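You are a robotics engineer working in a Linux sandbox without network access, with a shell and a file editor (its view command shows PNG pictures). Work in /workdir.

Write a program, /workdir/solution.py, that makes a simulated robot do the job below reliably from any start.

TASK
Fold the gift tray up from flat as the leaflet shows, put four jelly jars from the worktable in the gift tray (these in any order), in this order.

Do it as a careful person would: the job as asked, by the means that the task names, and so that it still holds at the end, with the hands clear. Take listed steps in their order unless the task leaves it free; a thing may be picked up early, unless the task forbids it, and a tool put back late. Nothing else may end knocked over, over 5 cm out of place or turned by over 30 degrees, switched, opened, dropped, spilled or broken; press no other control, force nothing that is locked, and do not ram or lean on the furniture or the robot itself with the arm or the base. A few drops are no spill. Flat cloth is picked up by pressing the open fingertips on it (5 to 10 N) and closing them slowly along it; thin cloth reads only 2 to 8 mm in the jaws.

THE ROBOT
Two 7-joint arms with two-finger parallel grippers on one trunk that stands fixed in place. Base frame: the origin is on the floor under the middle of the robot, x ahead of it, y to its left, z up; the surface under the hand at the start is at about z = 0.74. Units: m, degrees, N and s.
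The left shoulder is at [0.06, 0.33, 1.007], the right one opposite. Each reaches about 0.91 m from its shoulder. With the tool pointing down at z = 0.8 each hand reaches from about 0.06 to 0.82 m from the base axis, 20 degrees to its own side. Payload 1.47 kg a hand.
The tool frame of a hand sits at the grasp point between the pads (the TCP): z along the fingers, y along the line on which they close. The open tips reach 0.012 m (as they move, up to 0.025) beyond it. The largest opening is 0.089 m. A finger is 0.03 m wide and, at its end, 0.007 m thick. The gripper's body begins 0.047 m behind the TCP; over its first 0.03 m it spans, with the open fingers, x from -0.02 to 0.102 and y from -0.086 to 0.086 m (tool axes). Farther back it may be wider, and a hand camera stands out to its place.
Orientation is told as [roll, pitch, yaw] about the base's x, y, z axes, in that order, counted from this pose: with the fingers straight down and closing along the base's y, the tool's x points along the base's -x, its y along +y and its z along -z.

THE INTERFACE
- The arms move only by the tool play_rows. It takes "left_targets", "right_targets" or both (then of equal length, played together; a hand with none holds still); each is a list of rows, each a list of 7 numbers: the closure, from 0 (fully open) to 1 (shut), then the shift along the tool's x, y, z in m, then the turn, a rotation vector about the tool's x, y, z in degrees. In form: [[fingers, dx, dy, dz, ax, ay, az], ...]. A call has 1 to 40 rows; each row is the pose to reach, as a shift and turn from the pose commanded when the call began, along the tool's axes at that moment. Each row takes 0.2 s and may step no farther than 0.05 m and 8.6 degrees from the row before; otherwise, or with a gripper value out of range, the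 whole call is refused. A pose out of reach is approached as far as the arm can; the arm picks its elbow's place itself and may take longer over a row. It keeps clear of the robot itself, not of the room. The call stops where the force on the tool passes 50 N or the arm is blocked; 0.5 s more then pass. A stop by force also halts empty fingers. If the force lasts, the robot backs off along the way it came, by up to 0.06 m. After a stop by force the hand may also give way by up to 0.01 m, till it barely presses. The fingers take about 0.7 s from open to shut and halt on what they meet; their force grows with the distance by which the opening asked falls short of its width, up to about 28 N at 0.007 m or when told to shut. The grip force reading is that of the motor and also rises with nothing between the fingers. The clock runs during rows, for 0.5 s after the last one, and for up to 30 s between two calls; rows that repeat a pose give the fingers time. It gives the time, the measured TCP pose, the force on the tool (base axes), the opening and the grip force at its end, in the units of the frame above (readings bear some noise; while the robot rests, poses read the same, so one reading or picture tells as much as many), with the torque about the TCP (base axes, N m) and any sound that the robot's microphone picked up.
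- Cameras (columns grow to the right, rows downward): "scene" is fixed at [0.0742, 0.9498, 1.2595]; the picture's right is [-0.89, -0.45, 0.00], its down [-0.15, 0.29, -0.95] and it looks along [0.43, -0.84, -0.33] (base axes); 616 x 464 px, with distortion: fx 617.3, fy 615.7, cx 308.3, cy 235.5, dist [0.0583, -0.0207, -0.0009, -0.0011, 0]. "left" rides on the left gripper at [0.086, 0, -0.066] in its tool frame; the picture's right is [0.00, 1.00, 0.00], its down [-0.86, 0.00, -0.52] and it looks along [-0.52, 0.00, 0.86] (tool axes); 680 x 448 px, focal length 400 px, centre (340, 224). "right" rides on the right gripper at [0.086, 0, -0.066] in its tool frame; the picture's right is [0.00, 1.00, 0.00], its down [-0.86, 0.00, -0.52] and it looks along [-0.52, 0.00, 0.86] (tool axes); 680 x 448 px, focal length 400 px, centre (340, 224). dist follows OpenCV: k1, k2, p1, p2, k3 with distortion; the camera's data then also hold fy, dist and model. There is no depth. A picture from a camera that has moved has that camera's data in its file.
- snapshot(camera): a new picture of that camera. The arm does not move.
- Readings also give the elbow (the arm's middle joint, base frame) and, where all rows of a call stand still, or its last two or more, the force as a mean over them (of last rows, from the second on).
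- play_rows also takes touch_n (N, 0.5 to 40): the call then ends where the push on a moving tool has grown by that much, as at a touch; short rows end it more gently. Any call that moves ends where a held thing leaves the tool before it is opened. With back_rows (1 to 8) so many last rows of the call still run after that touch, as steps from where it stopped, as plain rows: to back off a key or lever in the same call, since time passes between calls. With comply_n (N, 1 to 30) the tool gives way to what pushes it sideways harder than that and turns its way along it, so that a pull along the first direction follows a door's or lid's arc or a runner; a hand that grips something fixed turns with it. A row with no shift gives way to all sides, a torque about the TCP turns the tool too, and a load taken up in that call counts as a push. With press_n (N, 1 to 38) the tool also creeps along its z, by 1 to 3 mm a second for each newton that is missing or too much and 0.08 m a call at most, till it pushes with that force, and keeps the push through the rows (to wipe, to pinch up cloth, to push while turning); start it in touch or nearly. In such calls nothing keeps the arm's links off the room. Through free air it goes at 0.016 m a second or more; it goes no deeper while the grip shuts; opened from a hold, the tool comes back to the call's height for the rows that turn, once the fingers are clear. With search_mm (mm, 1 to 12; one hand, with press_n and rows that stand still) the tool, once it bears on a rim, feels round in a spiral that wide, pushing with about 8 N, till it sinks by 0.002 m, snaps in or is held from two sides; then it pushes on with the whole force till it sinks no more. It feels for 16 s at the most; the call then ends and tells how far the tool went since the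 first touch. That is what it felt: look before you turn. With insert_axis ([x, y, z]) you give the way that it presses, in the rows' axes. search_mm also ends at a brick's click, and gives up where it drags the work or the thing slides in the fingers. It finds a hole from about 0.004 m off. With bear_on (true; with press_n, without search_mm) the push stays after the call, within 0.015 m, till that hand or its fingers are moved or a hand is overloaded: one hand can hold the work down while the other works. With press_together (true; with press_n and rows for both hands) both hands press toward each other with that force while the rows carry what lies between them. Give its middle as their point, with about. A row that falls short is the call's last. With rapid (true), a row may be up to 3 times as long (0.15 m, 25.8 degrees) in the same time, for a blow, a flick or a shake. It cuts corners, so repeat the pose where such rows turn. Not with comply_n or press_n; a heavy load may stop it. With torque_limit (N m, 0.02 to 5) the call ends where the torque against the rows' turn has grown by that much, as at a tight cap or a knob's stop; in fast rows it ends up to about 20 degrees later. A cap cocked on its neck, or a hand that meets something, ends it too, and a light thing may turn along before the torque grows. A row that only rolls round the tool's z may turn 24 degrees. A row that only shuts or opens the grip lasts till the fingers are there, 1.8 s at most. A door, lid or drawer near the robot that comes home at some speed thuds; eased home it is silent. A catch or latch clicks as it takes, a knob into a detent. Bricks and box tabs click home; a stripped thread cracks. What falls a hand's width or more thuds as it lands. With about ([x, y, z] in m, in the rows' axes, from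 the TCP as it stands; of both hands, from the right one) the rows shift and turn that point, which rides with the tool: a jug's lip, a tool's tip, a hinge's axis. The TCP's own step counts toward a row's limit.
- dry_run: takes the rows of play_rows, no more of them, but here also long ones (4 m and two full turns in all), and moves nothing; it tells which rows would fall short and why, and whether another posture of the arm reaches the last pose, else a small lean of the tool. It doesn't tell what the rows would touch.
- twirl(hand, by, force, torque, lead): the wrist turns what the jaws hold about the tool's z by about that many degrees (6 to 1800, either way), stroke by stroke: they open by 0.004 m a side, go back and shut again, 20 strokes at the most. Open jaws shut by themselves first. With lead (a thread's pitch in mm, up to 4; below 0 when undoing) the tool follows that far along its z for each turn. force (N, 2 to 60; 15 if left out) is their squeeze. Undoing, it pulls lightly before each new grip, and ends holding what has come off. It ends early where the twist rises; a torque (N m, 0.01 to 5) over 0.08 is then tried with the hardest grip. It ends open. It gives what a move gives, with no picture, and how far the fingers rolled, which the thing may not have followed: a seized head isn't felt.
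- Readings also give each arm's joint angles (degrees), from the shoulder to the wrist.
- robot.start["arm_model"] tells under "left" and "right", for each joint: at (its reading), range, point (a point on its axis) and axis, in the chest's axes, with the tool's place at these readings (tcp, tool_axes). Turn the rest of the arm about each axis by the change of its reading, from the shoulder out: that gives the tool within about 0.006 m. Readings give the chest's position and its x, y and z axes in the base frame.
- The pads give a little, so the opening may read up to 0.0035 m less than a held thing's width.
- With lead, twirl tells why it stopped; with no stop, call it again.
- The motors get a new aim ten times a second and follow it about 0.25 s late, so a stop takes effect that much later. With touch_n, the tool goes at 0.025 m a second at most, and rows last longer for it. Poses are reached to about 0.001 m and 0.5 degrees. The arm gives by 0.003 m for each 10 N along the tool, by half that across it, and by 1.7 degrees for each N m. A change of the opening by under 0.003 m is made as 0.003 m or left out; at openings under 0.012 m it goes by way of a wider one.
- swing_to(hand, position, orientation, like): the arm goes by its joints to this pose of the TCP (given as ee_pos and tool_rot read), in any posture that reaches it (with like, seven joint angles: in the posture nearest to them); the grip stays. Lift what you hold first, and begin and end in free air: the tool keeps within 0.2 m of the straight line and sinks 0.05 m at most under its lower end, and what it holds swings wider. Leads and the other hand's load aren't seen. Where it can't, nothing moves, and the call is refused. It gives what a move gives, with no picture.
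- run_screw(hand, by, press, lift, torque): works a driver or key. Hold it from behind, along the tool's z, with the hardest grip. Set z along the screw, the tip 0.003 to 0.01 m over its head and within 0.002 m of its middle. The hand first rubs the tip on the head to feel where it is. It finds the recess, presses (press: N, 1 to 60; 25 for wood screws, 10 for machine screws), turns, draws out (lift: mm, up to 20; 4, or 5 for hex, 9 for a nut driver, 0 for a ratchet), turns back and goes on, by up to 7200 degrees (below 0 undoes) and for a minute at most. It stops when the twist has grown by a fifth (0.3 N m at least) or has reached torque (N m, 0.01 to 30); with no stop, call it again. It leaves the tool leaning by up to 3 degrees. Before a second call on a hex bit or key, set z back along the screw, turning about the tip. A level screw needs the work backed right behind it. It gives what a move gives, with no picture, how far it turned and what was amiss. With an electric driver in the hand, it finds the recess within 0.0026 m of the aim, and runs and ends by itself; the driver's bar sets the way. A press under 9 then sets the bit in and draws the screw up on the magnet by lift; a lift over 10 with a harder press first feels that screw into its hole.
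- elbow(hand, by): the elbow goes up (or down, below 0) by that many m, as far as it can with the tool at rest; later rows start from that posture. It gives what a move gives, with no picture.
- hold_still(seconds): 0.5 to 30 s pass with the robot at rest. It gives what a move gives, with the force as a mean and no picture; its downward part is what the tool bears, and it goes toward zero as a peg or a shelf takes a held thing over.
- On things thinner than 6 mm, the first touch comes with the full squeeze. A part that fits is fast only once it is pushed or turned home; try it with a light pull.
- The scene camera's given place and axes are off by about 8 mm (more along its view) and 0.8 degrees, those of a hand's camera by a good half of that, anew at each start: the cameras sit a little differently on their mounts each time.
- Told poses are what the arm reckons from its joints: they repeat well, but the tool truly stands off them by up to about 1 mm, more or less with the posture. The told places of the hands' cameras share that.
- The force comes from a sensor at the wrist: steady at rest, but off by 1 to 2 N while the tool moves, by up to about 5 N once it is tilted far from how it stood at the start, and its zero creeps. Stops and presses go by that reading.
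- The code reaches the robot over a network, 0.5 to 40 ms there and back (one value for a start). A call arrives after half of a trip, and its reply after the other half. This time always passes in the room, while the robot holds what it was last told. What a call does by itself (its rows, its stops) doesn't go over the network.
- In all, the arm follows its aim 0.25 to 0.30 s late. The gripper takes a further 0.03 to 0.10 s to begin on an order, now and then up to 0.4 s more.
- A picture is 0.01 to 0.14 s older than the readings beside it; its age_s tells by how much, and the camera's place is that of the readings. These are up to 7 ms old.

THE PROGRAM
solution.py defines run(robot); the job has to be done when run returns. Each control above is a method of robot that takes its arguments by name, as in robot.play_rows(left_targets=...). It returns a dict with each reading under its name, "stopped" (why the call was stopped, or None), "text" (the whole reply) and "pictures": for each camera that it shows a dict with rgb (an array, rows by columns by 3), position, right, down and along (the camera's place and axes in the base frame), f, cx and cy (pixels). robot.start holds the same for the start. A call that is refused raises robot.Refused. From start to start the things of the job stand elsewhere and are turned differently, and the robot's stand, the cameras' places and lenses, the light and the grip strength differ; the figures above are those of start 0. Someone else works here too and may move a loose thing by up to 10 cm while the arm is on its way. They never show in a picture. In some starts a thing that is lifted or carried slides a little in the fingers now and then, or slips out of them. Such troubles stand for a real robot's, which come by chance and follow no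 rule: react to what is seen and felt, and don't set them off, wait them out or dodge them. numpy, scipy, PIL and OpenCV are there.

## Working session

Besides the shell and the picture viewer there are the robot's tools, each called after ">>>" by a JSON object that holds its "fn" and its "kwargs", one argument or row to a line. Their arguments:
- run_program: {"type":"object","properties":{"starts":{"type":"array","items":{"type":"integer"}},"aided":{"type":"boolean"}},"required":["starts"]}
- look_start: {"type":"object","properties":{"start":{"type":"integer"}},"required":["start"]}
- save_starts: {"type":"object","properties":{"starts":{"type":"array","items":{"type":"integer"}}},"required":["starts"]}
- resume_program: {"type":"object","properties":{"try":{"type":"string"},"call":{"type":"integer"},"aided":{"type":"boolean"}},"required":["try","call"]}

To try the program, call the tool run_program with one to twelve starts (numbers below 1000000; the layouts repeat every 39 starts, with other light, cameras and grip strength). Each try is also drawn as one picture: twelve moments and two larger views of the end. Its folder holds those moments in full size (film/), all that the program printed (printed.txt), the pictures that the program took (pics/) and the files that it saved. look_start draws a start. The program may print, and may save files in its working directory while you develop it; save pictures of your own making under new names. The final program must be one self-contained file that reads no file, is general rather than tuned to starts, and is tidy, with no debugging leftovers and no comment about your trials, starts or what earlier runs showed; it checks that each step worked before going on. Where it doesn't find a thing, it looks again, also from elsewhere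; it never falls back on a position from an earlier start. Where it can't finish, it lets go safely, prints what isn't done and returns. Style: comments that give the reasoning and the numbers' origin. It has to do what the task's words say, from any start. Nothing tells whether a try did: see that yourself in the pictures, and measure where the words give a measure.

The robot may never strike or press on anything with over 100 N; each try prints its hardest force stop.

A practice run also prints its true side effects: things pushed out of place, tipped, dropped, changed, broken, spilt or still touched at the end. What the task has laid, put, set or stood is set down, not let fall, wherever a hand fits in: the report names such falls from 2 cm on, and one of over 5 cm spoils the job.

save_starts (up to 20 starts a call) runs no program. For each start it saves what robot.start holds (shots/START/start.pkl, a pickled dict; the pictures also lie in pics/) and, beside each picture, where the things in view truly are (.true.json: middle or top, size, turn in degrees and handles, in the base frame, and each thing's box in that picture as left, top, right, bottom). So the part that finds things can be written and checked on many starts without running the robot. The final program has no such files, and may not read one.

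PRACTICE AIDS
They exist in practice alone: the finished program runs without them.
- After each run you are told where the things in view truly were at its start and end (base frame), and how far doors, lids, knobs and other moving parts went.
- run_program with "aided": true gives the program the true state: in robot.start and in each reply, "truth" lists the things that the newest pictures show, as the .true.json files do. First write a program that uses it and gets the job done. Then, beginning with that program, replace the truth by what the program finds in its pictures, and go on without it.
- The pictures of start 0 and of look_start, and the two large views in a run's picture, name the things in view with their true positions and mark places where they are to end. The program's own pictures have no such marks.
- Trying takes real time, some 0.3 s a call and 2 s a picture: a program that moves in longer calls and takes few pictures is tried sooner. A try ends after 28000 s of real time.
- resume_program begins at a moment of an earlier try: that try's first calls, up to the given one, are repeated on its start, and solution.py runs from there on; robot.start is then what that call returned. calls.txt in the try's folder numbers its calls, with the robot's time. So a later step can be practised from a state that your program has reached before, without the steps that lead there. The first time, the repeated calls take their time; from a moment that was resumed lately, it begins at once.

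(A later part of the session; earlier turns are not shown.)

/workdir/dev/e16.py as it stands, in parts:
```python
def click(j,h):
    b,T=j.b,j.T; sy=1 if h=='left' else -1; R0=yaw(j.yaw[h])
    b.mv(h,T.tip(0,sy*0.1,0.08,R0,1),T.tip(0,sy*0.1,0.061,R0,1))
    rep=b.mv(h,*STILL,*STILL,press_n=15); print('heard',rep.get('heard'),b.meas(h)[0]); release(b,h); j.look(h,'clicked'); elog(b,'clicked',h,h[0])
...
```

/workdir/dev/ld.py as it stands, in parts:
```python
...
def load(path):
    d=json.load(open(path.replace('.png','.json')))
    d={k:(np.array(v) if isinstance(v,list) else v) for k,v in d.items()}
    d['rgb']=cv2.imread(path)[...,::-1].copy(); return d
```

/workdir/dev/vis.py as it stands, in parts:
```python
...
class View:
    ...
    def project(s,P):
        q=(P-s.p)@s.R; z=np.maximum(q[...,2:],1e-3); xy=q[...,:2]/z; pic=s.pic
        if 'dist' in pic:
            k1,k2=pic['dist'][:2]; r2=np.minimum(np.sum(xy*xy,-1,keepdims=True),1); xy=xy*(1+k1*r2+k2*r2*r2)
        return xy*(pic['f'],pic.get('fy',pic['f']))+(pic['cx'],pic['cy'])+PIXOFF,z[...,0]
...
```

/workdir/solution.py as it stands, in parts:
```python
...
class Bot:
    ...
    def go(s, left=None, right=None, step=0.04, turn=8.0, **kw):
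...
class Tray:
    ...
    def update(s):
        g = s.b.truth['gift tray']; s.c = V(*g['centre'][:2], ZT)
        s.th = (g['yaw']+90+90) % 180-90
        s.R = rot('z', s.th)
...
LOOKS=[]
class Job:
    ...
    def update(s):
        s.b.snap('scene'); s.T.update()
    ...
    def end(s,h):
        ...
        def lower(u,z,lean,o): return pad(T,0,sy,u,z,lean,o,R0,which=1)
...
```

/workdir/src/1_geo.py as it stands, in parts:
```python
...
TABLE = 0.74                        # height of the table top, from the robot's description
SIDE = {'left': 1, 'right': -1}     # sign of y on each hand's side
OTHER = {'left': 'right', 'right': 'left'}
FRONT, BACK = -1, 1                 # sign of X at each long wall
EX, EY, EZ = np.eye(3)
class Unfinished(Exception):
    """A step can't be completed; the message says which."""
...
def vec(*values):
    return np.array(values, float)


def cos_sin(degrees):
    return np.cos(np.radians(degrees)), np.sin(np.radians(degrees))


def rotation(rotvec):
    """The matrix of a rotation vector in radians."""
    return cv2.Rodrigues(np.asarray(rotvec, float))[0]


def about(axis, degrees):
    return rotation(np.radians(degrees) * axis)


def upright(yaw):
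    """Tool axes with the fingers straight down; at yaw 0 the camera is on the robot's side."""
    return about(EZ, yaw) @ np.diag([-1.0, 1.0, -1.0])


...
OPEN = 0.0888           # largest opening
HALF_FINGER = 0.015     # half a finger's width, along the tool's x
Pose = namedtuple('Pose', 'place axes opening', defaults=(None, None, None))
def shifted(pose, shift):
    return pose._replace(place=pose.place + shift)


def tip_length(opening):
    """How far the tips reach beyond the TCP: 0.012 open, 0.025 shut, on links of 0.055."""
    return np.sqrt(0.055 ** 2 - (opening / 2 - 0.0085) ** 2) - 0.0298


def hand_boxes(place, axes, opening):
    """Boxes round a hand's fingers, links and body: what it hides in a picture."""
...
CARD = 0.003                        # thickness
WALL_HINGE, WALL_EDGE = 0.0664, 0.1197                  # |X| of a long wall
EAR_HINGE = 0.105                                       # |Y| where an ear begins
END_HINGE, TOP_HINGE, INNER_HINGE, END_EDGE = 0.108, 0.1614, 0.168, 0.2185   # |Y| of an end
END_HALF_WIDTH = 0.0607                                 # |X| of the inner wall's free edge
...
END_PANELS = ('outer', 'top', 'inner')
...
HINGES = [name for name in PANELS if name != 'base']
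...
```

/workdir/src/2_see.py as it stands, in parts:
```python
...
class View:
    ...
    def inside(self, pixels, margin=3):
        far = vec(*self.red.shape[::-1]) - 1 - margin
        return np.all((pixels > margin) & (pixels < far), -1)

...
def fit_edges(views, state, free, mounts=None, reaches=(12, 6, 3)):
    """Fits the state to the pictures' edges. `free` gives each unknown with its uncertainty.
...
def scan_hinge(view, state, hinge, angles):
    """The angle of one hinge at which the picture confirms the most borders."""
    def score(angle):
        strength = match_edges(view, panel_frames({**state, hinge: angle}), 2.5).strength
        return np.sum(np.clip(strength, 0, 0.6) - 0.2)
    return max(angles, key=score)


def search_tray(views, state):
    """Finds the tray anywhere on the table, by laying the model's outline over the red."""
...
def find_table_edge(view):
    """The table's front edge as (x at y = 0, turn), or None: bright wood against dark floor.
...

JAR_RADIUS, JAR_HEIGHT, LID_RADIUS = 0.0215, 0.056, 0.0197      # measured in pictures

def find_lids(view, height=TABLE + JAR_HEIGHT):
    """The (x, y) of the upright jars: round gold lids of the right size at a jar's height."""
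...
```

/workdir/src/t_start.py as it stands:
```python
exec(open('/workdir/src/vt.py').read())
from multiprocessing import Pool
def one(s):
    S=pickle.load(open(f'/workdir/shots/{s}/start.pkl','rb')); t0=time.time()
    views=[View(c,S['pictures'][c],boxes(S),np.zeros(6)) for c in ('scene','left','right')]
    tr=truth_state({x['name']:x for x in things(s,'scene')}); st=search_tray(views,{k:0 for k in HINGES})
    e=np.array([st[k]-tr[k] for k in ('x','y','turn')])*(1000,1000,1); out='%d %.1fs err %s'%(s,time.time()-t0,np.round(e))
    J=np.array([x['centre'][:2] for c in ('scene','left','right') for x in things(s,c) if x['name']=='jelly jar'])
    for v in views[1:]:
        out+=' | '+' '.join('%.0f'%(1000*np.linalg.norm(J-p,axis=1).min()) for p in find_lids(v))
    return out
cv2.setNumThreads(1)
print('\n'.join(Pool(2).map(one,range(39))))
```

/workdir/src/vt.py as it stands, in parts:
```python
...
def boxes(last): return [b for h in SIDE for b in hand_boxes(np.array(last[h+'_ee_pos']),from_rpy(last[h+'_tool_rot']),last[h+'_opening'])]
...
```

```bash
cd /workdir && cat > src/t_lid.py <<'E'
exec(open('/workdir/src/vt.py').read())
L=pickle.load(open('runs/027_start0/looks.pkl','rb'))
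M={'left':vec(-2.0081,-4.072,-2.5209,3.4254,-1.7061,0.3165)/1000,'right':vec(-2.8609,1.668,-2.6595,13.6489,-4.026,-5.2693)/1000}
for l in L:
    if l['tag'] in('at','held','over'): continue
    v=View(l['cam'],l['pic'],boxes(l['last']),M[l['cam']]); J=np.array([x['centre'] for x in l['things'] if x['name']=='jelly jar']); t=time.time()
    P=find_lids(v); n=v.inside(v.project(J+vec(0,0,.028))[0],20).sum()
    print(l['tag'],l['cam'][0],n,[np.round(1000*(p-J[np.linalg.norm(J[:,:2]-p,axis=1).argmin(),:2]),1).tolist() for p in P],'%.1fs'%(time.time()-t))
l=L[4]; v=View(l['cam'],l['pic'],boxes(l['last']),M[l['cam']])
for x in l['things']:
    if x['name']=='jelly jar':
        r=np.arange(0.015,0.025,0.0005); a=np.radians(np.arange(0,360,10)); P=vec(*x['centre'][:2],.796)+r[:,None,None]*np.c_[np.cos(a),np.sin(a),0*a]
        uv=v.project(P)[0].astype('f4'); g=cv2.remap(v.logs,uv,None,cv2.INTER_LINEAR); print(np.round(np.median(g[...,1]-g[...,0],1),2)); print(np.round(np.median(g[...,1],1),1))
E
python3 src/t_lid.py
```

```text
overview l 2 [[-0.8, 0.7], [-0.8, 2.3]] 0.3s
overview l 3 [[-0.9, 0.8], [-0.8, 2.8], [-1.6, 3.0]] 0.3s
overview r 2 [[1.1, 2.0], [1.4, 1.2]] 0.2s
overview r 4 [[0.7, 0.5], [0.1, 1.4], [0.5, 1.0], [0.9, -0.5]] 0.3s
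pre r 3 [[0.4, 0.4], [-0.1, 1.5], [0.4, -1.1], [-1.4, 0.8]] 0.3s
pre2 r 4 [[0.2, 0.7], [-1.1, 0.9], [-0.7, 2.6], [0.0, -0.9]] 0.3s
placed r 1 [[-1.6, 0.9]] 0.2s
pre l 2 [[-0.8, -0.3], [-2.0, 1.8]] 0.2s
pre2 l 2 [[0.2, -0.1], [-2.2, 2.3]] 0.2s
placed l 2 [[-1.0, 0.5], [-1.0, 2.1]] 0.2s
pre r 2 [[0.4, 0.9], [-0.3, -0.3]] 0.2s
pre2 r 2 [[0.5, 0.7]] 0.2s
placed r 3 [[-0.7, 0.5], [-0.2, 0.0], [-0.3, 0.0]] 0.2s
pre r 1 [[-0.3, 1.2]] 0.2s
pre2 r 1 [[2.0, 0.9]] 0.2s
placed r 4 [[0.0, 0.8], [0.1, 0.3], [0.1, 1.1], [0.9, 2.6]] 0.2s
[-0.11 -0.11 -0.11 -0.11 -0.11 -0.11 -0.12 -0.14 -0.17 -0.22 -0.28 -0.3  -0.31 -0.3  -0.29 -0.29 -0.29 -0.29 -0.29 -0.29 -0.28]
[5.2 5.2 5.2 5.2 5.2 5.2 5.2 5.2 5.1 4.9 4.9 4.9 4.9 5.  5.  5.  5.  5.  5.  5.  5. ]
[-0.02 -0.02 -0.01 -0.   -0.    0.   -0.   -0.02 -0.05 -0.1  -0.18 -0.19 -0.19 -0.18 -0.18 -0.18 -0.18 -0.18 -0.18 -0.18 -0.18]
[5.4 5.4 5.4 5.4 5.4 5.4 5.4 5.3 5.1 4.9 4.8 4.7 4.7 4.6 4.6 4.6 4.7 4.6 4.5 4.2 4.2]
[-0.05 -0.05 -0.05 -0.06 -0.06 -0.07 -0.07 -0.1  -0.13 -0.17 -0.2  -0.23 -0.23 -0.23 -0.23 -0.22 -0.22 -0.22 -0.22 -0.22 -0.22]
[5.4 5.4 5.4 5.4 5.4 5.4 5.4 5.3 5.2 5.2 5.1 5.1 5.1 5.1 5.1 5.1 5.1 5.1 5.1 5.1 5.1]
[ 0.02  0.02  0.02  0.02  0.02  0.02  0.01 -0.01 -0.03 -0.08 -0.13 -0.15 -0.16 -0.16 -0.16 -0.16 -0.16 -0.16 -0.16 -0.16 -0.17]
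[5.6 5.6 5.6 5.5 5.5 5.5 5.5 5.5 5.5 5.3 5.2 5.2 5.2 5.2 5.2 5.2 5.2 5.2 5.2 5.2 5.2]
```

```bash
cd /workdir && cat > src/3_arms.py <<'E'

# --------------------------------------------------------------------------- moving

STILL = (Pose(),) * 3       # rows that leave a hand where it is


class Arms:
    """Moves the hands through poses in the room's frame. A pose's empty fields stay as they are."""

    def __init__(self, robot):
        self.robot, self.readings = robot, robot.start
        self.aim = {hand: Pose(*self.pose(hand), min(self.opening(hand), OPEN)) for hand in SIDE}

    def pose(self, hand):
        turn = Rotation.from_euler('xyz', self.readings[hand + '_tool_rot'], degrees=True)
        return np.array(self.readings[hand + '_ee_pos']), turn.as_matrix() @ upright(0)

    def opening(self, hand):
        return self.readings[hand + '_opening']

    def force(self, hand):
        return np.array(self.readings[hand + '_ft_force'])

    def boxes(self):
        return [box for hand in SIDE for box in hand_boxes(*self.pose(hand), self.opening(hand))]

    def wait(self, seconds):
        self.readings = self.robot.hold_still(seconds=seconds)

    def move(self, hand, *way, step=0.04, turn=8, **options):
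        """Goes through the poses in straight rows. Tells whether it got to the end."""
        poses, last = [], self.aim[hand]
        for goal in way:
            goal = Pose(*(old if new is None else new for new, old in zip(goal, last)))
            shift = goal.place - last.place
            twist = Rotation.from_matrix(last.axes.T @ goal.axes).as_rotvec()
            count = 1 + int(max(np.linalg.norm(shift) / step, np.degrees(np.linalg.norm(twist)) / turn))
            poses += [Pose(last.place + shift * t, last.axes @ rotation(twist * t), goal.opening)
                      for t in np.linspace(0, 1, count + 1)[1:]]
            last = goal
        for first in range(0, len(poses), 40):
            batch, (place, axes, _) = poses[first:first + 40], self.aim[hand]
            rows = [[1 - pose.opening / OPEN, *axes.T @ (pose.place - place),
                     *Rotation.from_matrix(axes.T @ pose.axes).as_rotvec(degrees=True)]
                    for pose in batch]
            self.readings = self.robot.play_rows(**{hand + '_targets': np.array(rows).tolist()}, **options)
            self.aim[hand] = batch[-1]
            # The reply has a line that begins "left hand ..." when a row fell short.
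            short = self.readings['stopped'] or any(key.startswith(hand + ' hand') for key in self.readings)
            if short or 'press_n' in options:
                self.take_stock(hand)
            if short:
                return False
        return True

    def take_stock(self, hand):
        """Counts further rows from where the hand is read to be."""
        self.aim[hand] = Pose(*self.pose(hand), self.aim[hand].opening)

    def travel(self, hand, *way, **options):
        """A move through free air. Rows are relative, so it ends by clearing what errors add up."""
        arrived = self.move(hand, *way, Pose(), **options)
        self.take_stock(hand)
        return arrived

    def rise(self, hand, height):
        """Lifts the fingertips straight up to this height over the table, if they are lower."""
        aim = self.aim[hand]
        climb = TABLE + height + tip_length(aim.opening) - aim.place[2]
        if climb > 0.002:
            self.travel(hand, shifted(aim, climb * EZ))

    def ease_off(self, hand):
        """Ends a press. 35 N bend the arm by about 12 mm, so this leaves the tips 2 cm clear."""
        self.travel(hand, shifted(self.aim[hand], 0.035 * EZ), step=0.012)


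def sweep(path, start, end, step=6):
    """The poses along path(angle), from just after `start` to `end`."""
    return [path(angle) for angle in np.linspace(start, end, 2 + int(abs(end - start) / step))[1:]]


class Tray:
    """What is known of the tray, and poses of a hand in the tray's frame."""

    def __init__(self):
        self.state = dict.fromkeys(['x', 'y', 'turn', *HINGES], 0.0)

    @property
    def axes(self):
        return about(EZ, self.state['turn'])

    @property
    def origin(self):
        return vec(self.state['x'], self.state['y'], TABLE)

    def to_room(self, point):
        return self.origin + self.axes @ point

    def from_room(self, point):
        return self.axes.T @ (point - self.origin)

    def tip(self, point, axes, opening=0.0, offset=(0, 0, 0)):
        """The pose that puts the fingertips' middle, plus `offset` in tool axes, at the point."""
        axes = self.axes @ axes
        return Pose(self.to_room(point) - axes @ (tip_length(opening) * EZ + offset), axes, opening)

    def under_flap(self, hinge, outward, length, angle, lean, facing):
        """The shut fingers' narrow side against the underside of a flap raised by `angle`.

        The flap's edge rides 14 mm up the finger while the finger is the steeper of the
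        two; after that the finger's corner bears on the flap, 14 mm from the edge.
        """
        cos, sin = cos_sin(angle)
        along, under = cos * outward + sin * EZ, sin * outward - cos * EZ
        axes = about(np.cross(EZ, outward), lean) @ facing
        point = hinge + CARD / 2 * (EZ + under) + length * along
        point += 0.014 * (axes[:, 2] if angle < 90 - lean else -along)
        return self.tip(point, axes, offset=-HALF_FINGER * np.sign(facing[:, 0] @ outward) * EX)

    def behind_ear(self, sx, sy, angle):
        """The shut fingers, upright, against the outer face of an ear turned in by `angle`."""
        cos, sin = cos_sin(self.state['wall', sx])
        wall_up, inward = vec(sx * cos, 0, sin), vec(-sx * sin, 0, cos)
        cos, sin = cos_sin(angle)
        along, behind = cos * sy * EY + sin * inward, sin * sy * EY - cos * inward
        # The fingers' section is the pads (30 x 13 mm) crossed with their backs (16 x 25 mm).
        thickness = max(np.abs(behind[:2]) @ half for half in ((0.015, 0.0065), (0.008, 0.0125)))
        point = (vec(sx * WALL_HINGE, sy * EAR_HINGE, CARD / 2) + 0.035 * wall_up
                 + 0.047 * along + (thickness + CARD / 2) * behind)
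        return self.tip(vec(*point[:2], 0.02), upright(0))

    def pad(self, which, sy, x, out, z, lean, opening, up_the_pad=0.0):
        """The tip of the OUTER or INNER finger's pad at `out` along the tray's end sy.

        The jaws close along the tray and the hand leans outward by `lean`.
        """
        axes = about(np.cross(EZ, sy * EY), lean) @ upright(0)
        return self.tip(vec(x, sy * out, z), axes, opening, (0, which * sy * opening / 2, -up_the_pad))

    def under_end(self, sy, x_start, angle):
        """The outer pad under an end's strip: it raises the strip, then past 92 bends its top.

        The open pad, leaning by 45 degrees, is a ramp under the strip's overhanging corner.
        Once it is clear of the table the hand moves to the middle and stands up a little.
        """
        lean = np.interp(angle, (0, 90), (45, 25))
        x = np.interp(angle, (20, 45), (x_start, 0))
        opening = np.interp(angle, (30, 80), (OPEN, 0.05))
        cos, sin = cos_sin(angle)
        if angle <= 92:
            # As in under_flap, the edge rides 12 mm up the pad till the strip is the steeper.
            up_the_pad = np.interp(angle + lean, (87, 93), (0.012, 0))
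            out, z, length = END_HINGE, CARD / 2, 0.097 + up_the_pad
        else:
            # The outer wall stands against the ears, and its top edge is the hinge now.
            up_the_pad, out, z, length = 0, END_HINGE - 0.001, CARD / 2 + TOP_HINGE - END_HINGE, 0.044
        return self.pad(OUTER, sy, x, out + length * cos + CARD / 2 * sin,
                        z + length * sin - CARD / 2 * cos, lean, opening, up_the_pad)


OUTER, INNER = 1, -1

E
cat > src/4_job.py <<'E'

# -------------------------------------------------------------------------- the job

# While it is folded, the tray's middle lies this far behind the table's edge: its weight
# is still on the table, and the ends' strips overhang by a finger's width.
SETBACK = 0.031
WORK_Y = 0.01           # between the shoulders, so that both hands reach both ends
KEPT = 0.6              # a crease keeps about this share of a bend that is held for 20 s
POSE_SPREAD = {'x': 0.02, 'y': 0.02, 'turn': 5}


class Job:
    """The steps of the job, with what has been seen so far."""

    def __init__(self, robot):
        self.robot, self.arms, self.tray = robot, Arms(robot), Tray()
        self.mounts = {camera: np.zeros(6) for camera in ('scene', *SIDE)}
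        self.facing = dict.fromkeys(SIDE, 0)    # each hand's yaw: 0, or half a turn to its side
        self.edge = None                        # the table's front edge: x at y = 0, and its turn
        self.holder = None                      # the hand that presses the base down
        self.carrier = None                     # the hand that has a jar

    # ---- looking

    def view(self, camera):
        picture = self.robot.snapshot(camera=camera)['pictures'][camera]
        return View(camera, picture, self.arms.boxes(), self.mounts[camera])

    def search(self):
        """Finds the tray roughly, with all three cameras."""
        self.tray.state = search_tray([self.view(camera) for camera in self.mounts], self.tray.state)

    def view_from(self, hand, yaw, height, along=0.0):
        """A picture from `height` over the tray, with the tray clear of the fingers' images."""
        axes = upright(yaw)
        # The camera stands 86 mm out along the tool's x, and its picture begins right under it.
        pose = self.tray.tip(vec(0, along, height) + (0.2 * height - 0.02) * axes[:, 0], axes, OPEN)
        pose.place[0] = min(pose.place[0], 0.6)     # an upright hand doesn't reach much farther
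        self.arms.rise(hand, 0.08)
        self.arms.travel(hand, pose)
        return self.view(hand)

    def look(self, hand, scans=None):
        """Measures the tray. `scans` gives the angles to try for hinges that have just moved."""
        along = 0.11 * SIDE[hand] if self.holder else 0.0
        for height in (0.19, 0.25, 0.21, 0.3):
            view = self.view_from(hand, self.facing[hand], height, along)
            state = fit_edges([view], self.tray.state, POSE_SPREAD, reaches=(16, 8, 4))
            for hinge, angles in (scans or {}).items():
                state[hinge] = scan_hinge(view, state, hinge, angles)
            bent = {hinge: 3 for hinge in HINGES if state[hinge]}
            state = fit_edges([view], state, {**POSE_SPREAD, **bent}, reaches=(5, 3))
            share, count = agreement(view, state)
            if share > 0.6 and count > 80:
                self.tray.state = state
                return view
            self.search()
        raise Unfinished('the tray is not to be made out')

    def calibrate(self, hand):
        """Finds how a hand's camera truly sits, from views of the blank from three sides."""
        for _ in range(3):
            views = [self.view_from(hand, SIDE[hand] * yaw, height)
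                     for yaw, height in ((180, 0.24), (90, 0.22), (0, 0.24), (0, 0.14), (90, 0.14), (180, 0.14))]
            mounts = {hand: np.zeros(6)}
            state = fit_edges(views, self.tray.state, POSE_SPREAD, mounts, reaches=(20, 12, 6, 3, 3))
            # The views agree unless the blank was moved between them.
            if all(agreement(view, state)[0] > 0.6 for view in views):
                self.mounts[hand], self.tray.state = mounts[hand], state
                return
            self.look(hand)
        raise Unfinished(f'the pictures of the {hand} camera do not agree')

    def find_edge(self, hand, view):
        """Measures the table's edge in this view, else from higher up."""
        found = find_table_edge(view)
        for height in (0.28, 0.34):
            if found is None and self.edge is None:
                found = find_table_edge(self.view_from(hand, self.facing[hand], height))
        self.edge = found or self.edge
        if self.edge is None:
            raise Unfinished("the table's edge is not to be seen")

    def behind_edge(self, point):
        """How far a point of the room lies behind the table's front edge."""
        return about(EZ, self.edge[1])[:, 0] @ (point - self.edge[0] * EX)

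    # ---- bringing the tray and the hands into place

    def park(self, hand, yaw=None):
        """Takes a hand out to its side, and turns it there to yaw 0 or 180 if asked."""
        self.arms.rise(hand, 0.09)
        # Near the table's edge nothing stands in the camera's way; 0.36 until the edge is known.
        place = vec(self.edge[0] + 0.04 if self.edge else 0.36, WORK_Y + 0.27 * SIDE[hand], TABLE + 0.25)
        way = [Pose(place, upright(self.facing[hand]))]
        if yaw is not None and yaw * SIDE[hand] != self.facing[hand]:
            # The wrist has room to turn only to the hand's own side.
            self.facing[hand] = yaw * SIDE[hand]
            way += [Pose(axes=upright(90 * SIDE[hand])), Pose(axes=upright(self.facing[hand]))]
        self.arms.travel(hand, *way)

    def land(self, hand, x, y, opening):
        """Brings the fingertips to just over the card. False if something was in the way."""
        axes = upright(self.facing[hand])
        self.arms.travel(hand, self.tray.tip(vec(x, y, 0.075), axes, opening))
        if self.arms.move(hand, self.tray.tip(vec(x, y, CARD + 0.002), axes, opening), touch_n=8):
            return True
        self.arms.rise(hand, 0.09)
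        return False

    def slide(self, hand, setback, slack):
        """Drags the tray, square to the table's edge, till its middle is `setback` behind it.

        The open fingertips grip the card better than the table does, but it lags a little,
        so this takes a few rounds.
        """
        tray = self.tray
        for _ in range(8):
            self.find_edge(hand, self.look(hand))
            x0, turn = self.edge
            if (abs(self.behind_edge(tray.origin) - setback) < slack and abs(tray.state['y'] - WORK_Y) < 0.02
                    and abs(tray.state['turn'] - turn) < 300 * slack):    # as much slack at the ends
                return
            if not self.land(hand, 0.015, 0, OPEN):
                continue
            self.arms.move(hand, *STILL, press_n=8)
            # First toward the edge, away from the jars and leaflets, and only then along it.
            way, height = [], self.arms.aim[hand].place[2]
            for y in (tray.state['y'], WORK_Y):
                tray.state.update(x=x0 + setback - y * np.tan(np.radians(turn)), y=y, turn=turn)
                way.append(tray.tip(vec(0.015, 0, 0), upright(self.facing[hand]), OPEN))
                way[-1].place[2] = height
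            self.arms.move(hand, *way, step=0.006, turn=2, press_n=8)
            self.arms.ease_off(hand)
        raise Unfinished('the tray does not slide into place')

    def hold(self, hand, x, y, opening, force):
        """Presses the card down with one hand, which stays there. False if it couldn't land."""
        if not self.land(hand, x, y, opening):
            return False
        self.holder = hand
        self.arms.move(hand, *STILL, press_n=3)
        self.arms.move(hand, *STILL, press_n=force, bear_on=True)
        # The bent arm pushes sideways too; going along with that, at 2.5 N a mm, frees the grip on the table.
        give = self.arms.force(hand) * (1, 1, 0) / 2500
        self.arms.move(hand, shifted(self.arms.aim[hand], give), *STILL, press_n=force, bear_on=True)
        return True

    def let_go(self):
        if self.holder:
            hand, self.holder = self.holder, None
            self.arms.ease_off(hand)
            self.arms.rise(hand, 0.09)

    def at_edge(self):
        """Whether the tray is safely on the table, with both ends' strips over its edge."""
        corners = [self.tray.to_room(vec(-END_HALF_WIDTH, sy * END_EDGE, 0)) for sy in (-1, 1)]
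        return (self.behind_edge(self.tray.origin) > 0.018 and abs(self.tray.state['y'] - WORK_Y) < 0.04
                and max(map(self.behind_edge, corners)) < -0.02)

    def secure(self, worker, yaw, scans=None, spot=0.003, opening=0.0, force=35):
        """Has the other hand hold the tray down at the table's edge, and the worker look at it.

        The holder presses at X = `spot`, on its own half; 35 N keep the tray from turning
        under the 20 N that a wall takes.
        """
        holder = OTHER[worker]
        spot = vec(spot, 0.062 * SIDE[holder], 0)
        if self.holder != holder:
            self.let_go()
        if self.holder is None or self.facing[worker] != yaw * SIDE[worker]:
            self.park(worker, yaw)
        for _ in range(4):
            if self.holder is None:
                if self.facing[holder] == 0:
                    self.park(holder, 180)
                self.slide(holder, SETBACK, 0.004)
                if not self.hold(holder, *spot[:2], opening, force):
                    continue
            self.look(worker, scans)
            astray = self.tray.from_room(self.arms.pose(holder)[0]) - spot
            if self.at_edge() and np.hypot(*astray[:2]) < 0.012:
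                return
            self.let_go()
            self.park(worker)
        raise Unfinished('the tray does not stay in place')

    def approach(self, hand, pose, beside):
        """Comes down from over the walls at `beside` (tray axes) from the pose, and moves in."""
        beside = shifted(pose, self.tray.axes @ beside)
        self.arms.travel(hand, shifted(beside, 0.08 * EZ))
        return self.arms.move(hand, beside, touch_n=10) and self.arms.move(hand, pose)

    # ---- folding

    def prepare(self):
        """Finds the blank, draws it toward the table's edge and calibrates both hand cameras."""
        self.search()
        for hand in SIDE:
            self.park(hand, 180)
        hand = 'left' if self.tray.state['y'] > -0.03 else 'right'
        self.slide(hand, SETBACK + 0.02, 0.015)
        for hand in (hand, OTHER[hand]):
            self.calibrate(hand)
            self.park(hand)

    def crease_back_wall(self):
        """Starts the back wall's crease, as no finger gets under that wall on the table.

        The left hand pins the wall and the right lifts the rest of the blank by its front edge.
        """
        wall = 'wall', BACK
        for lift in (62, 72, 80):
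            self.secure('right', 180, spot=0.092, opening=OPEN, force=25)

            def path(angle):
                return self.tray.under_flap(vec(WALL_HINGE, -0.085, 0), -EX, WALL_HINGE + WALL_EDGE,
                                            angle, 35 - 0.3 * angle, upright(180))

            if self.approach('right', path(-3), -0.015 * EX):
                self.arms.move('right', *sweep(path, -3, lift, 4), step=0.02)
                self.arms.wait(10)
                self.arms.move('right', *sweep(path, lift, 25, 4), step=0.02)
                self.arms.travel('right', shifted(path(25), -0.02 * EX), shifted(path(25), vec(-0.03, 0, 0.04)))
            self.let_go()
            self.park('right')
            self.tray.state[wall] = 0.4 * lift
            self.look('left', {wall: range(0, 60, 2)})
            if self.tray.state[wall] > 20:      # its edge is then 18 mm up: room for a fingertip
                return
        raise Unfinished('the back wall takes no crease')

    def fold_wall(self, sx):
        """Bends a long wall over the base with the right hand, till it stays upright."""
        wall, tray, arms = ('wall', sx), self.tray, self.arms
        yaw = 180 if sx == FRONT else 0         # keeps the camera on the inner side, off the table
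        hinge = vec(sx * WALL_HINGE, -0.06, 0)
        scans = {wall: range(0, 130, 2), ('ear', sx, -1): range(-70, 10, 3)}

        def path(angle):
            lean = max(0, 40 - 0.4 * angle) if sx == FRONT else 0
            return tray.under_flap(hinge, sx * EX, WALL_EDGE - WALL_HINGE, angle, lean, upright(yaw))

        def felt():
            """The wall's angle, from where the finger's corner is: the arm gives under the load."""
            place, axes = arms.pose('right')
            corner = place + axes @ vec(-HALF_FINGER * np.sign(upright(yaw)[0, 0] * sx), 0, tip_length(0))
            out, _, up = (tray.from_room(corner) - hinge - CARD / 2 * EZ) * (sx, 1, 1)
            return np.degrees(np.arctan2(up, out) + np.arcsin(CARD / 2 / np.hypot(up, out)))

        bend = 90 / KEPT
        for _ in range(4):
            self.secure('right', yaw)
            start = tray.state[wall] - (10 if sx == FRONT else 4)
            if self.approach('right', path(start), sx * 0.015 * EX):
                asked = 135
                arms.move('right', *sweep(path, start, asked))
                # From about 138 degrees the ears drag on the end panels; 35 N is well under a force stop.
                while bend - felt() > 0.7 and asked < 185 and np.linalg.norm(arms.force('right')) < 35:
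                    asked += min(10, 1.3 * (bend - felt()))
                    arms.move('right', path(asked))
                arms.wait(25)
                arms.move('right', *sweep(path, asked, 75))
                tray.state[wall] = KEPT * bend
                tray.state.update({('ear', sx, sy): -30 for sy in (-1, 1)})
            self.look('right', scans)
            # Folding the ears takes about 4 degrees off again, and the ends need 84.
            if tray.state[wall] > 88.5:
                return
            if tray.state[wall] > 60:
                bend = min(168, bend + (92 - tray.state[wall]) / KEPT)
        raise Unfinished('a long wall does not stay up')

    def fold_ear(self, hand, sx):
        """Turns an ear in, far past square, till it stays across the tray's end."""
        ear, sy, state = ('ear', sx, SIDE[hand]), SIDE[hand], self.tray.state
        scans = {('ear', wall, sy): range(-70, 130, 3) for wall in (FRONT, BACK)}

        def path(angle):
            return self.tray.behind_ear(sx, sy, angle)

        bend = 90 / KEPT
        for _ in range(4):
            self.secure(hand, 0, scans)
            start = self.tray.state[ear] - 15
            if self.approach(hand, path(start), np.zeros(3)):
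                self.arms.move(hand, *sweep(path, start, bend, 8))
                self.arms.wait(20)
                self.arms.move(hand, *sweep(path, bend, 75, 8))
                self.tray.state[ear] = KEPT * bend
            self.look(hand, scans)
            if self.tray.state[ear] > 80:       # the outer wall pushes it the rest of the way
                return
            bend = min(168, bend + 10)
        raise Unfinished('an ear does not stay in')

    def raise_end(self, hand):
        """Stands an end's outer wall up and bends its top inward, so that both stay half folded."""
        sy, tray, arms = SIDE[hand], self.tray, self.arms
        # The pad's middle passes 23 mm in front of the table's edge: 8 mm of room beside it.
        x_start = -self.behind_edge(tray.to_room(vec(0, sy * END_EDGE, 0))) - HALF_FINGER - 0.008

        def path(angle):
            return tray.under_end(sy, x_start, angle)

        if self.approach(hand, path(-3), sy * 0.015 * EY):
            arms.move(hand, *sweep(path, -3, 92, 4), *sweep(path, 92, 180, 4))
            arms.wait(15)
            arms.move(hand, *sweep(path, 180, 92), shifted(path(92), tray.axes @ vec(0, sy * 0.05, 0.02)))
            tray.state.update({('outer', sy): 90 * KEPT, ('top', sy): 80 * KEPT, ('inner', sy): 2})
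        arms.rise(hand, 0.13)

    def roll_end(self, hand):
        """Rolls a half-folded end over the ears and pinches it shut between the jaws."""
        sy, tray, arms = SIDE[hand], self.tray, self.arms
        # The jaws come in from outside round the slanting strip, and the inner pad bears down on it ...
        arms.travel(hand, tray.pad(INNER, sy, 0, 0.165, 0.13, 45, 0.055), tray.pad(INNER, sy, 0, 0.165, 0.088, 45, 0.055))
        way = [tray.pad(INNER, sy, 0, out, z, 45, 0.055)
               for out, z in ((0.125, 0.088), (0.1, 0.089), (0.086, 0.084), (0.075, 0.074))]
        arms.move(hand, *way, step=0.008, turn=4)
        # ... then the outer pad keeps the outer wall upright while the hand stands up, sinks and shuts.
        for out, z, lean, opening in ((0.114, 0.036, 34, 0.051), (0.114, 0.036, 22, 0.047),
                                      (0.114, 0.036, 10, 0.043), (0.114, 0.034, 0, 0.04),
                                      (0.113, 0.024, 0, 0.036), (0.112, 0.016, 0, 0.03),
                                      (0.111, 0.015, 0, 0.022), (0.1105, 0.015, 0, 0.015),
                                      (0.11, 0.015, 0, 0.009)):
            if not arms.move(hand, tray.pad(OUTER, sy, 0, out, z, lean, opening), step=0.008, turn=4):
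                break
        else:
            arms.move(hand, Pose(opening=0.0), Pose())
        pinched = arms.opening(hand) < 3 * CARD + 0.004     # outer wall, ear and inner wall
        arms.move(hand, Pose(opening=arms.opening(hand) + 0.018), Pose())
        arms.rise(hand, 0.1)
        if pinched:
            tray.state.update({('outer', sy): 90, ('top', sy): 82, ('inner', sy): 98})
        return pinched

    def press_tabs(self, hand):
        """Presses on a rolled end's top, which sends its tabs into the slots. True at the click."""
        sy, arms = SIDE[hand], self.arms
        arms.travel(hand, self.tray.tip(vec(0, sy * 0.1, 0.085), upright(0)))
        arms.move(hand, self.tray.tip(vec(0, sy * 0.1, 0.061), upright(0)), touch_n=8)
        heard = str(arms.readings.get('heard'))
        for force in (15, 25, 36):
            arms.move(hand, *STILL, *STILL, press_n=force)
            heard += str(arms.readings.get('heard'))
            if heard.count('click') >= 2:       # one for each tab
                break
        arms.ease_off(hand)
        return 'click' in heard

    def fold_end(self, hand):
        """Closes one end of the tray, going on each time from the state that it is seen in."""
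        sy = SIDE[hand]
        outer, top, inner = ((name, sy) for name in END_PANELS)
        scans = {outer: range(0, 96, 3), top: range(0, 110, 3), inner: range(-6, 110, 4)}
        self.secure(hand, 0)
        for _ in range(6):
            state = self.tray.state
            if state[outer] < 25:
                self.raise_end(hand)
            elif self.roll_end(hand) and self.press_tabs(hand):
                self.tray.state.update(dict.fromkeys((outer, top, inner), 90))
                self.look(hand)
                return
            self.secure(hand, 0, scans)
        raise Unfinished(f'the {hand} end does not close')

    def fold(self):
        """The leaflet's steps: long walls, ears, ends. Then back onto the table."""
        self.prepare()
        self.crease_back_wall()
        for sx in (FRONT, BACK):
            self.fold_wall(sx)
        for hand in ('right', 'left'):
            for sx in (BACK, FRONT):
                self.fold_ear(hand, sx)
        for hand in ('left', 'right'):
            self.fold_end(hand)
        self.let_go()
        self.park('right', 180)
        self.slide('left', WALL_HINGE + 0.04, 0.012)
        self.park('left')

E
cat > src/5_jars.py <<'E'
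    # ---- filling

    def survey(self, hand, farther=0.0):
        """The jars that a hand's camera sees on the table, behind the tray."""
        self.arms.travel(hand, Pose(vec(self.edge[0] + 0.2 + farther, WORK_Y + 0.1 * SIDE[hand], TABLE + 0.25),
                                    leaning(0, 48), OPEN))
        jars = [jar for jar in find_lids(self.view(hand)) if not self.in_tray(jar)]
        self.stand_by(hand)
        return jars

    def stand_by(self, hand):
        self.arms.rise(hand, 0.12)
        self.arms.travel(hand, Pose(vec(self.edge[0] + 0.08, WORK_Y + 0.27 * SIDE[hand], TABLE + 0.25), leaning(0, 15)))

    def in_tray(self, jar):
        x, y, _ = np.abs(self.tray.from_room(vec(*jar, TABLE)))
        return x < WALL_HINGE and y < END_HINGE

    def look_into_tray(self, hand):
        """Measures the tray, and gives the places of the jars in it, in its frame."""
        self.arms.rise(hand, 0.12)
        self.arms.travel(hand, Pose(self.tray.to_room(vec(-0.04, 0, 0.2)), leaning(0, 28), OPEN))
        view = self.view(hand)
        state = fit_edges([view], self.tray.state, POSE_SPREAD)
        if agreement(view, state)[0] > 0.5:
            self.tray.state = state
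        else:
            view = self.look(hand)
        return [self.tray.from_room(vec(*jar, TABLE))[:2]
                for jar in find_lids(view, TABLE + CARD + JAR_HEIGHT) if self.in_tray(jar)]

    def pick(self, hand, jar, others):
        """Takes a jar and lifts it over the tray's walls. Gives the hand's lean, or None."""
        arms = self.arms
        _, heading, lean = plan_grasp(hand, jar, others)
        for back, height, opening in ((0.04, 0.11, OPEN), (0.01, 0.06, JAR_OPENING)):
            axes = leaning(heading, lean)
            ahead = vec(*cos_sin(heading), 0)
            arms.travel(hand, Pose(vec(*jar, TABLE + GRIP_HEIGHT + height) - back * ahead, axes, opening))
            seen = sorted(find_lids(self.view(hand)), key=lambda lid: np.linalg.norm(lid - jar))
            if not seen or np.linalg.norm(seen[0] - jar) > 0.015:
                return None
            jar = seen[0]
        place = vec(*jar, TABLE + GRIP_HEIGHT)
        if arms.move(hand, Pose(place + 0.04 * EZ)) and arms.move(hand, Pose(place), touch_n=6):
            arms.move(hand, Pose(opening=0.0), Pose())
        if not self.has_jar(hand):
            arms.move(hand, Pose(opening=JAR_OPENING), Pose())
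            return None
        self.carrier = hand
        arms.move(hand, Pose(place + CARRY * EZ))
        return lean

    def has_jar(self, hand):
        """The pads give by up to 3.5 mm, so a jar reads 0.039 to 0.043."""
        return self.arms.aim[hand].opening == 0 and 0.033 < self.arms.opening(hand) < 0.047

    def put_down(self, hand):
        """Lowers the jar till it stands, and lets go."""
        arms = self.arms
        if self.has_jar(hand):
            floor = vec(*arms.aim[hand].place[:2], TABLE + GRIP_HEIGHT - 0.006)
            arms.move(hand, Pose(floor), touch_n=5)
        arms.move(hand, Pose(opening=JAR_OPENING), Pose())
        self.carrier = None
        arms.rise(hand, 0.12)

    def fill(self):
        """Stands four jars in the tray, two by two."""
        loose = []
        placed = self.look_into_tray('left')
        hand = 'left'
        for _ in range(12):
            if len(placed) >= 4:
                return
            if not loose:
                self.stand_by(hand)
                for jar in self.survey('left') + self.survey('right'):
                    if all(np.linalg.norm(jar - known) > 0.025 for known in loose):
                        loose.append(jar)
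            if not loose:
                raise Unfinished(f'no more jars are to be seen; {len(placed)} of 4 are in the tray')
            loose.sort(key=lambda jar: jar[0])
            jar = loose.pop(0)
            if hand != jar_hand(jar):
                self.stand_by(hand)
                hand = jar_hand(jar)
            lean = self.pick(hand, jar, loose)
            if lean is None:
                loose = []
                continue
            spot = next(spot for spot in SPOTS if all(np.linalg.norm(spot - jar) > 0.035 for jar in placed))
            self.arms.move(hand, Pose(self.tray.to_room(vec(*spot, GRIP_HEIGHT + CARRY)), leaning(self.tray.state['turn'], lean)))
            self.put_down(hand)
            before, placed = placed, self.look_into_tray(hand)
            if len(placed) <= len(before):
                loose = []
        raise Unfinished(f'only {len(placed)} of 4 jars are in the tray')

    def withdraw(self):
        """Sets down what is held, lets go of the tray and takes both hands clear."""
        if self.carrier:
            self.put_down(self.carrier)
        self.let_go()
        for hand in SIDE:
            self.arms.rise(hand, 0.2)


GRIP_HEIGHT = 0.046     # of the TCP over a jar's foot: the links stay over its neighbours' lids
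CARRY = 0.075           # how far a jar is lifted: 16 mm over the walls and the other lids
JAR_OPENING = 0.056     # 6 mm of room on each side of a jar
SPOTS = [vec(x, y) for x in (0.0255, -0.0255) for y in (0.043, -0.043)]


def leaning(heading, lean):
    """Tool axes with the fingers pointing `lean` ahead of straight down, and the camera on top."""
    return about(EZ, heading) @ about(EY, -lean) @ upright(180)


def jar_hand(jar):
    return 'left' if jar[1] > -0.01 else 'right'


def plan_grasp(hand, jar, others):
    """The room left by the other jars, and the heading and lean with which to take this one."""
    reach = jar - (0.06, 0.33 * SIDE[hand])
    direct = np.degrees(np.arctan2(reach[1], reach[0]))
    lean = np.clip(28 + 400 * (np.linalg.norm(reach) - 0.8), 28, 52)

    def room(heading):
        gaps = [0.012]
        for other in others:
            ahead, aside, _ = about(EZ, -heading) @ vec(*(other - jar), 0)
            gaps.append(np.hypot(max(abs(ahead + 0.008) - 0.033, 0), max(abs(aside) - 0.044, 0)) - JAR_RADIUS)
        return min(gaps)

    heading = max(direct + np.arange(-30, 31, 5), key=lambda h: room(h) - 1e-4 * abs(h - direct / 2))
    return room(heading), heading, lean


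def run(robot):
    job = Job(robot)
    try:
        job.fold()
        job.fill()
    except (Unfinished, robot.Refused) as trouble:
        print('Not finished:', trouble)
    job.withdraw()
E
cat > src/dbg.py <<'E'

# ======================= development overlay (never in the final file) =======================
import pickle, time, traceback
np.set_printoptions(precision=4, suppress=True, linewidth=200)
TRUTH={}; THINGS=[]; LOOKS=[]; STAGE=['']; NCALL=[0]; RAW=[]
def _truth_state():
    if 'gift tray' not in TRUTH: return None
    g=TRUTH['gift tray']; st=dict(x=g['centre'][0],y=g['centre'][1],turn=(g['yaw']+180)%180-90)
    for n,t in TRUTH.items():
        if 'now' in t and n.startswith('gift tray'): st[t['key']]=t['now']
    return st
class Spy:
    def __init__(s,r): s.r=r; s.start=r.start; s.Refused=r.Refused; s.note(r.start); s.t=0
    def note(s,rep):
        t=rep.get('truth'); s.t=rep.get('t',getattr(s,'t',0))
        if t:
            t=t['things'] if isinstance(t,dict) else t; THINGS[:]=t
            for x in sorted(t,key=lambda x:x['name']!='gift tray'):
                if 'now' in x and x['name'].startswith('gift tray') and 'gift tray' in TRUTH:
                    g=TRUTH['gift tray']; w=x['name'].split()[2:]; c=about(EZ,-((g['yaw']+180)%180-90))@(vec(*x['pivot'])-vec(*g['centre'])); sx,sy=int(np.sign(c[0])),int(np.sign(c[1]))
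                    x['key']=TRUTH[x['name']]['key'] if x['name'] in TRUTH else ('ear',sx,sy) if w[-1]=='ear' else ('top',sy) if w[-1]=='top' else (w[1],sy) if len(w)==3 else ('wall',sx)
                TRUTH[x['name']]=x
    def __getattr__(s,n):
        def f(**k):
            rep=getattr(s.r,n)(**k); NCALL[0]+=1; s.note(rep)
            odd=[key for key in rep if key.startswith(('left hand','right hand'))]
            h='left' if 'left_targets' in k else 'right'
            if n!='snapshot': RAW.append((NCALL[0],STAGE[0],n,h,{a:b for a,b in k.items() if 'targets' not in a},{a:b for a,b in rep.items() if a not in('pictures','truth')}))
            if odd or rep.get('stopped') and not ('touch_n' in k and STAGE[0]=='put_down'): print('  !',NCALL[0],STAGE[0],h[0],odd and odd[0][:90],(rep.get('stopped') or '')[8:70],rep.get(h+'_ft_force'))
            if rep.get('heard'): print('  heard',NCALL[0],rep['heard'])
            return rep
        return f
def _short(k): return k[0][0]+''.join('-+'[v>0] for v in k[1:])
def _tell(job):
    st=job.tray.state; tr=_truth_state() or {}
    e='(%+.0f %+.0f %+.1f)'%tuple((st[k]-tr[k])*m for k,m in (('x',1000),('y',1000),('turn',1))) if tr else ''
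    sb=job.behind_edge(job.tray.origin)*1000 if job.edge else 0
    return 'sb%.0f y%.0f t%.1f%s '%(sb,st['y']*1000,st['turn'],e)+' '.join('%s%.0f'%(_short(k),st[k])+('/%.0f'%tr[k] if k in tr and abs(tr[k]-st[k])>2 else '') for k in HINGES if abs(st[k])>1.5 or abs(tr.get(k,0))>2)
_agree=agreement; AG=[None]
def agreement(v,s): AG[0]=_agree(v,s); return AG[0]
def _wrap(name,loud):
    old=getattr(Job,name)
    def new(self,*a,**k):
        before=STAGE[0]
        if loud: STAGE[0]=name
        n0=NCALL[0]
        try: r=old(self,*a,**k)
        finally: STAGE[0]=before
        if name=='look': print('   . %d %s %.2f/%d'%(NCALL[0],a[0][0],*AG[0]),_tell(self))
        elif name=='calibrate': print('cal',a[0],np.round(self.mounts[a[0]]*1000,1),_tell(self))
        elif name in('survey','look_into_tray'): print(name,n0,np.round(np.array(r),3).tolist())
        elif loud>1: print('%s%s %d-%d t=%.0f ->%s'%(name,[x for x in a if isinstance(x,(str,int))],n0,NCALL[0],self.robot.t,r),_tell(self) if loud>2 else 'o%.4f'%self.arms.opening(a[0]))
        return r
    setattr(Job,name,new)
for _n,_l in dict(look=0,calibrate=1,slide=1,secure=1,approach=1,land=1,park=1,prepare=3,crease_back_wall=3,fold_wall=3,fold_ear=3,raise_end=2,roll_end=2,press_tabs=2,fold_end=3,survey=1,look_into_tray=1,pick=2,put_down=1).items(): _wrap(_n,_l)
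_view=Job.view
def _v(self,camera):
    pic=self.robot.snapshot(camera=camera)['pictures'][camera]
    LOOKS.append(dict(call=NCALL[0],tag=STAGE[0],cam=camera,pic={**pic,'rgb':cv2.imencode('.png',pic['rgb'])[1]},truth=_truth_state(),things=list(THINGS),boxes=self.arms.boxes(),mount=self.mounts[camera].copy(),state=dict(self.tray.state),edge=self.edge,
        job=dict(facing=dict(self.facing),holder=self.holder,mounts=dict(self.mounts),aim={h:tuple(p) for h,p in self.arms.aim.items()})))
    return View(camera,pic,self.arms.boxes(),self.mounts[camera])
Job.view=_v
_run=run
def _save(): pickle.dump(LOOKS,open('looks.pkl','wb')); pickle.dump(RAW,open('raw.pkl','wb'))
def run(robot):
    try: _run(Spy(robot))
    except Exception: traceback.print_exc(file=__import__('sys').stdout)
    finally:
        _save(); print('END',NCALL[0],'calls'+' '*int(QUIET))
QUIET=0
E
cat > src/mk.sh <<'E'
#!/bin/bash
cd /workdir; cat src/1_geo.py src/2_see.py src/3_arms.py src/4_job.py src/5_jars.py > solution.py; for f in "$@"; do cat src/$f.py >> solution.py; done; python3 -m py_compile solution.py
E
chmod +x src/mk.sh; sed -i 's/LID_RADIUS = 0.0215, 0.056, 0.0197/LID_RADIUS = 0.0215, 0.056, 0.0194/' src/2_see.py; src/mk.sh dbg
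```

```text
(no output)
```

>>> {"fn": "run_program", "kwargs": {
  "starts": [0],
  "aided": true
}}

```text
start 0: the program ran to its end; ended at 85 s after 58 calls; force stops 0; side effects: none; picture: runs/028_start0/film.png
truly, at the start (base frame, m): gift tray middle [0.564, -0.047, 0.741], turned -91.0 degrees; jelly jar middle [0.733, 0.012, 0.768], turned -73.0 degrees; gift tray inside top [0.568, -0.047, 0.743], turned -91.0 degrees; jelly jar middle [0.806, -0.077, 0.768], turned -88.0 degrees; jelly jar middle [0.769, -0.182, 0.768], turned -62.0 degrees; jelly jar middle [0.72, -0.071, 0.768], turned -85.0 degrees; gift tray right front ear middle [0.47, -0.18, 0.741], turned to 0.0 degrees (shut 90.0, open 0.0); gift tray left front ear middle [0.474, 0.089, 0.741], turned to 0.0 degrees (shut 90.0, open 0.0); gift tray left wall top middle [0.567, 0.118, 0.741], turned to 0.0 degrees (shut 90.0, open 0.0); gift tray left outer wall middle [0.566, 0.088, 0.741], turned to 0.0 degrees (shut 90.0, open 0.0); gift tray right wall top middle [0.562, -0.212, 0.741], turned to 0.0 degrees (shut 90.0, open 0.0); gift tray left inner wall middle [0.567, 0.147, 0.741], turned to 0.0 degrees (shut 90.0, open 0.0); gift tray right inner wall middle [0.561, -0.241, 0.741], turned to 0.0 degrees (shut 90.0, open 0.0); gift tray right outer wall middle [0.562, -0.182, 0.741], turned to 0.0 degrees (shut 90.0, open 0.0); gift tray front wall middle [0.471, -0.046, 0.741], turned to 0.0 degrees (shut 90.0, open 0.0); gift tray left back ear middle [0.658, 0.086, 0.741], turned to 0.0 degrees (shut 90.0, open 0.0)
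truly, at the end (base frame, m): gift tray middle [0.477, 0.006, 0.741], turned -90.0 degrees; jelly jar middle [0.733, 0.012, 0.768], turned -73.0 degrees; gift tray inside top [0.481, 0.006, 0.743], turned -90.0 degrees; jelly jar middle [0.806, -0.077, 0.768], turned -88.0 degrees; jelly jar middle [0.769, -0.182, 0.768], turned -62.0 degrees; jelly jar middle [0.72, -0.071, 0.768], turned -85.0 degrees; gift tray back wall middle [0.571, 0.005, 0.742], turned to 0.0 degrees (shut 90.0, open 0.0); gift tray front wall middle [0.384, 0.007, 0.742], turned to 0.0 degrees (shut 90.0, open 0.0); gift tray right outer wall middle [0.476, -0.129, 0.742], turned to 0.0 degrees (shut 90.0, open 0.0); gift tray left outer wall middle [0.479, 0.141, 0.742], turned to 0.0 degrees (shut 90.0, open 0.0); gift tray right back ear middle [0.568, -0.129, 0.742], turned to 0.0 degrees (shut 90.0, open 0.0); gift tray left back ear middle [0.57, 0.14, 0.742], turned to 0.0 degrees (shut 90.0, open 0.0); gift tray right wall top middle [0.476, -0.159, 0.742], turned to -0.0 degrees (shut 90.0, open 0.0); gift tray right front ear middle [0.385, -0.128, 0.742], turned to 0.0 degrees (shut 90.0, open 0.0); gift tray left wall top middle [0.479, 0.171, 0.742], turned to -0.0 degrees (shut 90.0, open 0.0); gift tray left front ear middle [0.387, 0.141, 0.742], turned to 0.0 degrees (shut 90.0, open 0.0)
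truly, parts that move: gift tray right front ear turns from 90 (shut) to 0 (open) degrees: 0 at the start, 0 to 0 on the way, 0 at the end; gift tray left front ear turns from 90 (shut) to 0 (open) degrees: 0 at the start, 0 to 0 on the way, 0 at the end; gift tray left wall top turns from 90 (shut) to 0 (open) degrees: 0 at the start, 0 to 0 on the way, -0 at the end; gift tray left outer wall turns from 90 (shut) to 0 (open) degrees: 0 at the start, 0 to 0 on the way, 0 at the end; gift tray right wall top turns from 90 (shut) to 0 (open) degrees: 0 at the start, 0 to 0 on the way, -0 at the end; gift tray left inner wall turns from 90 (shut) to 0 (open) degrees: 0 at the start, 0 to 0 on the way, -0 at the end; gift tray right inner wall turns from 90 (shut) to 0 (open) degrees: 0 at the start, 0 to 0 on the way, 0 at the end; gift tray right outer wall turns from 90 (shut) to 0 (open) degrees: 0 at the start, 0 to 0 on the way, 0 at the end
   . 7 r 0.73/338 sb0 y-51 t-1.1(-3 -4 -0.1) 
   . 15 r 0.79/359 sb55 y2 t-0.6(-3 -4 -0.6) 
   . 29 r 0.77/357 sb54 y1 t-0.7(-3 -5 -0.7) 
   . 43 r 0.81/373 sb55 y2 t-0.6(-3 -4 -0.6) 
   . 57 r 0.78/360 sb55 y2 t-0.6(-3 -4 -0.6) 
Not finished: the pictures of the right camera do not agree
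END 58 calls
```

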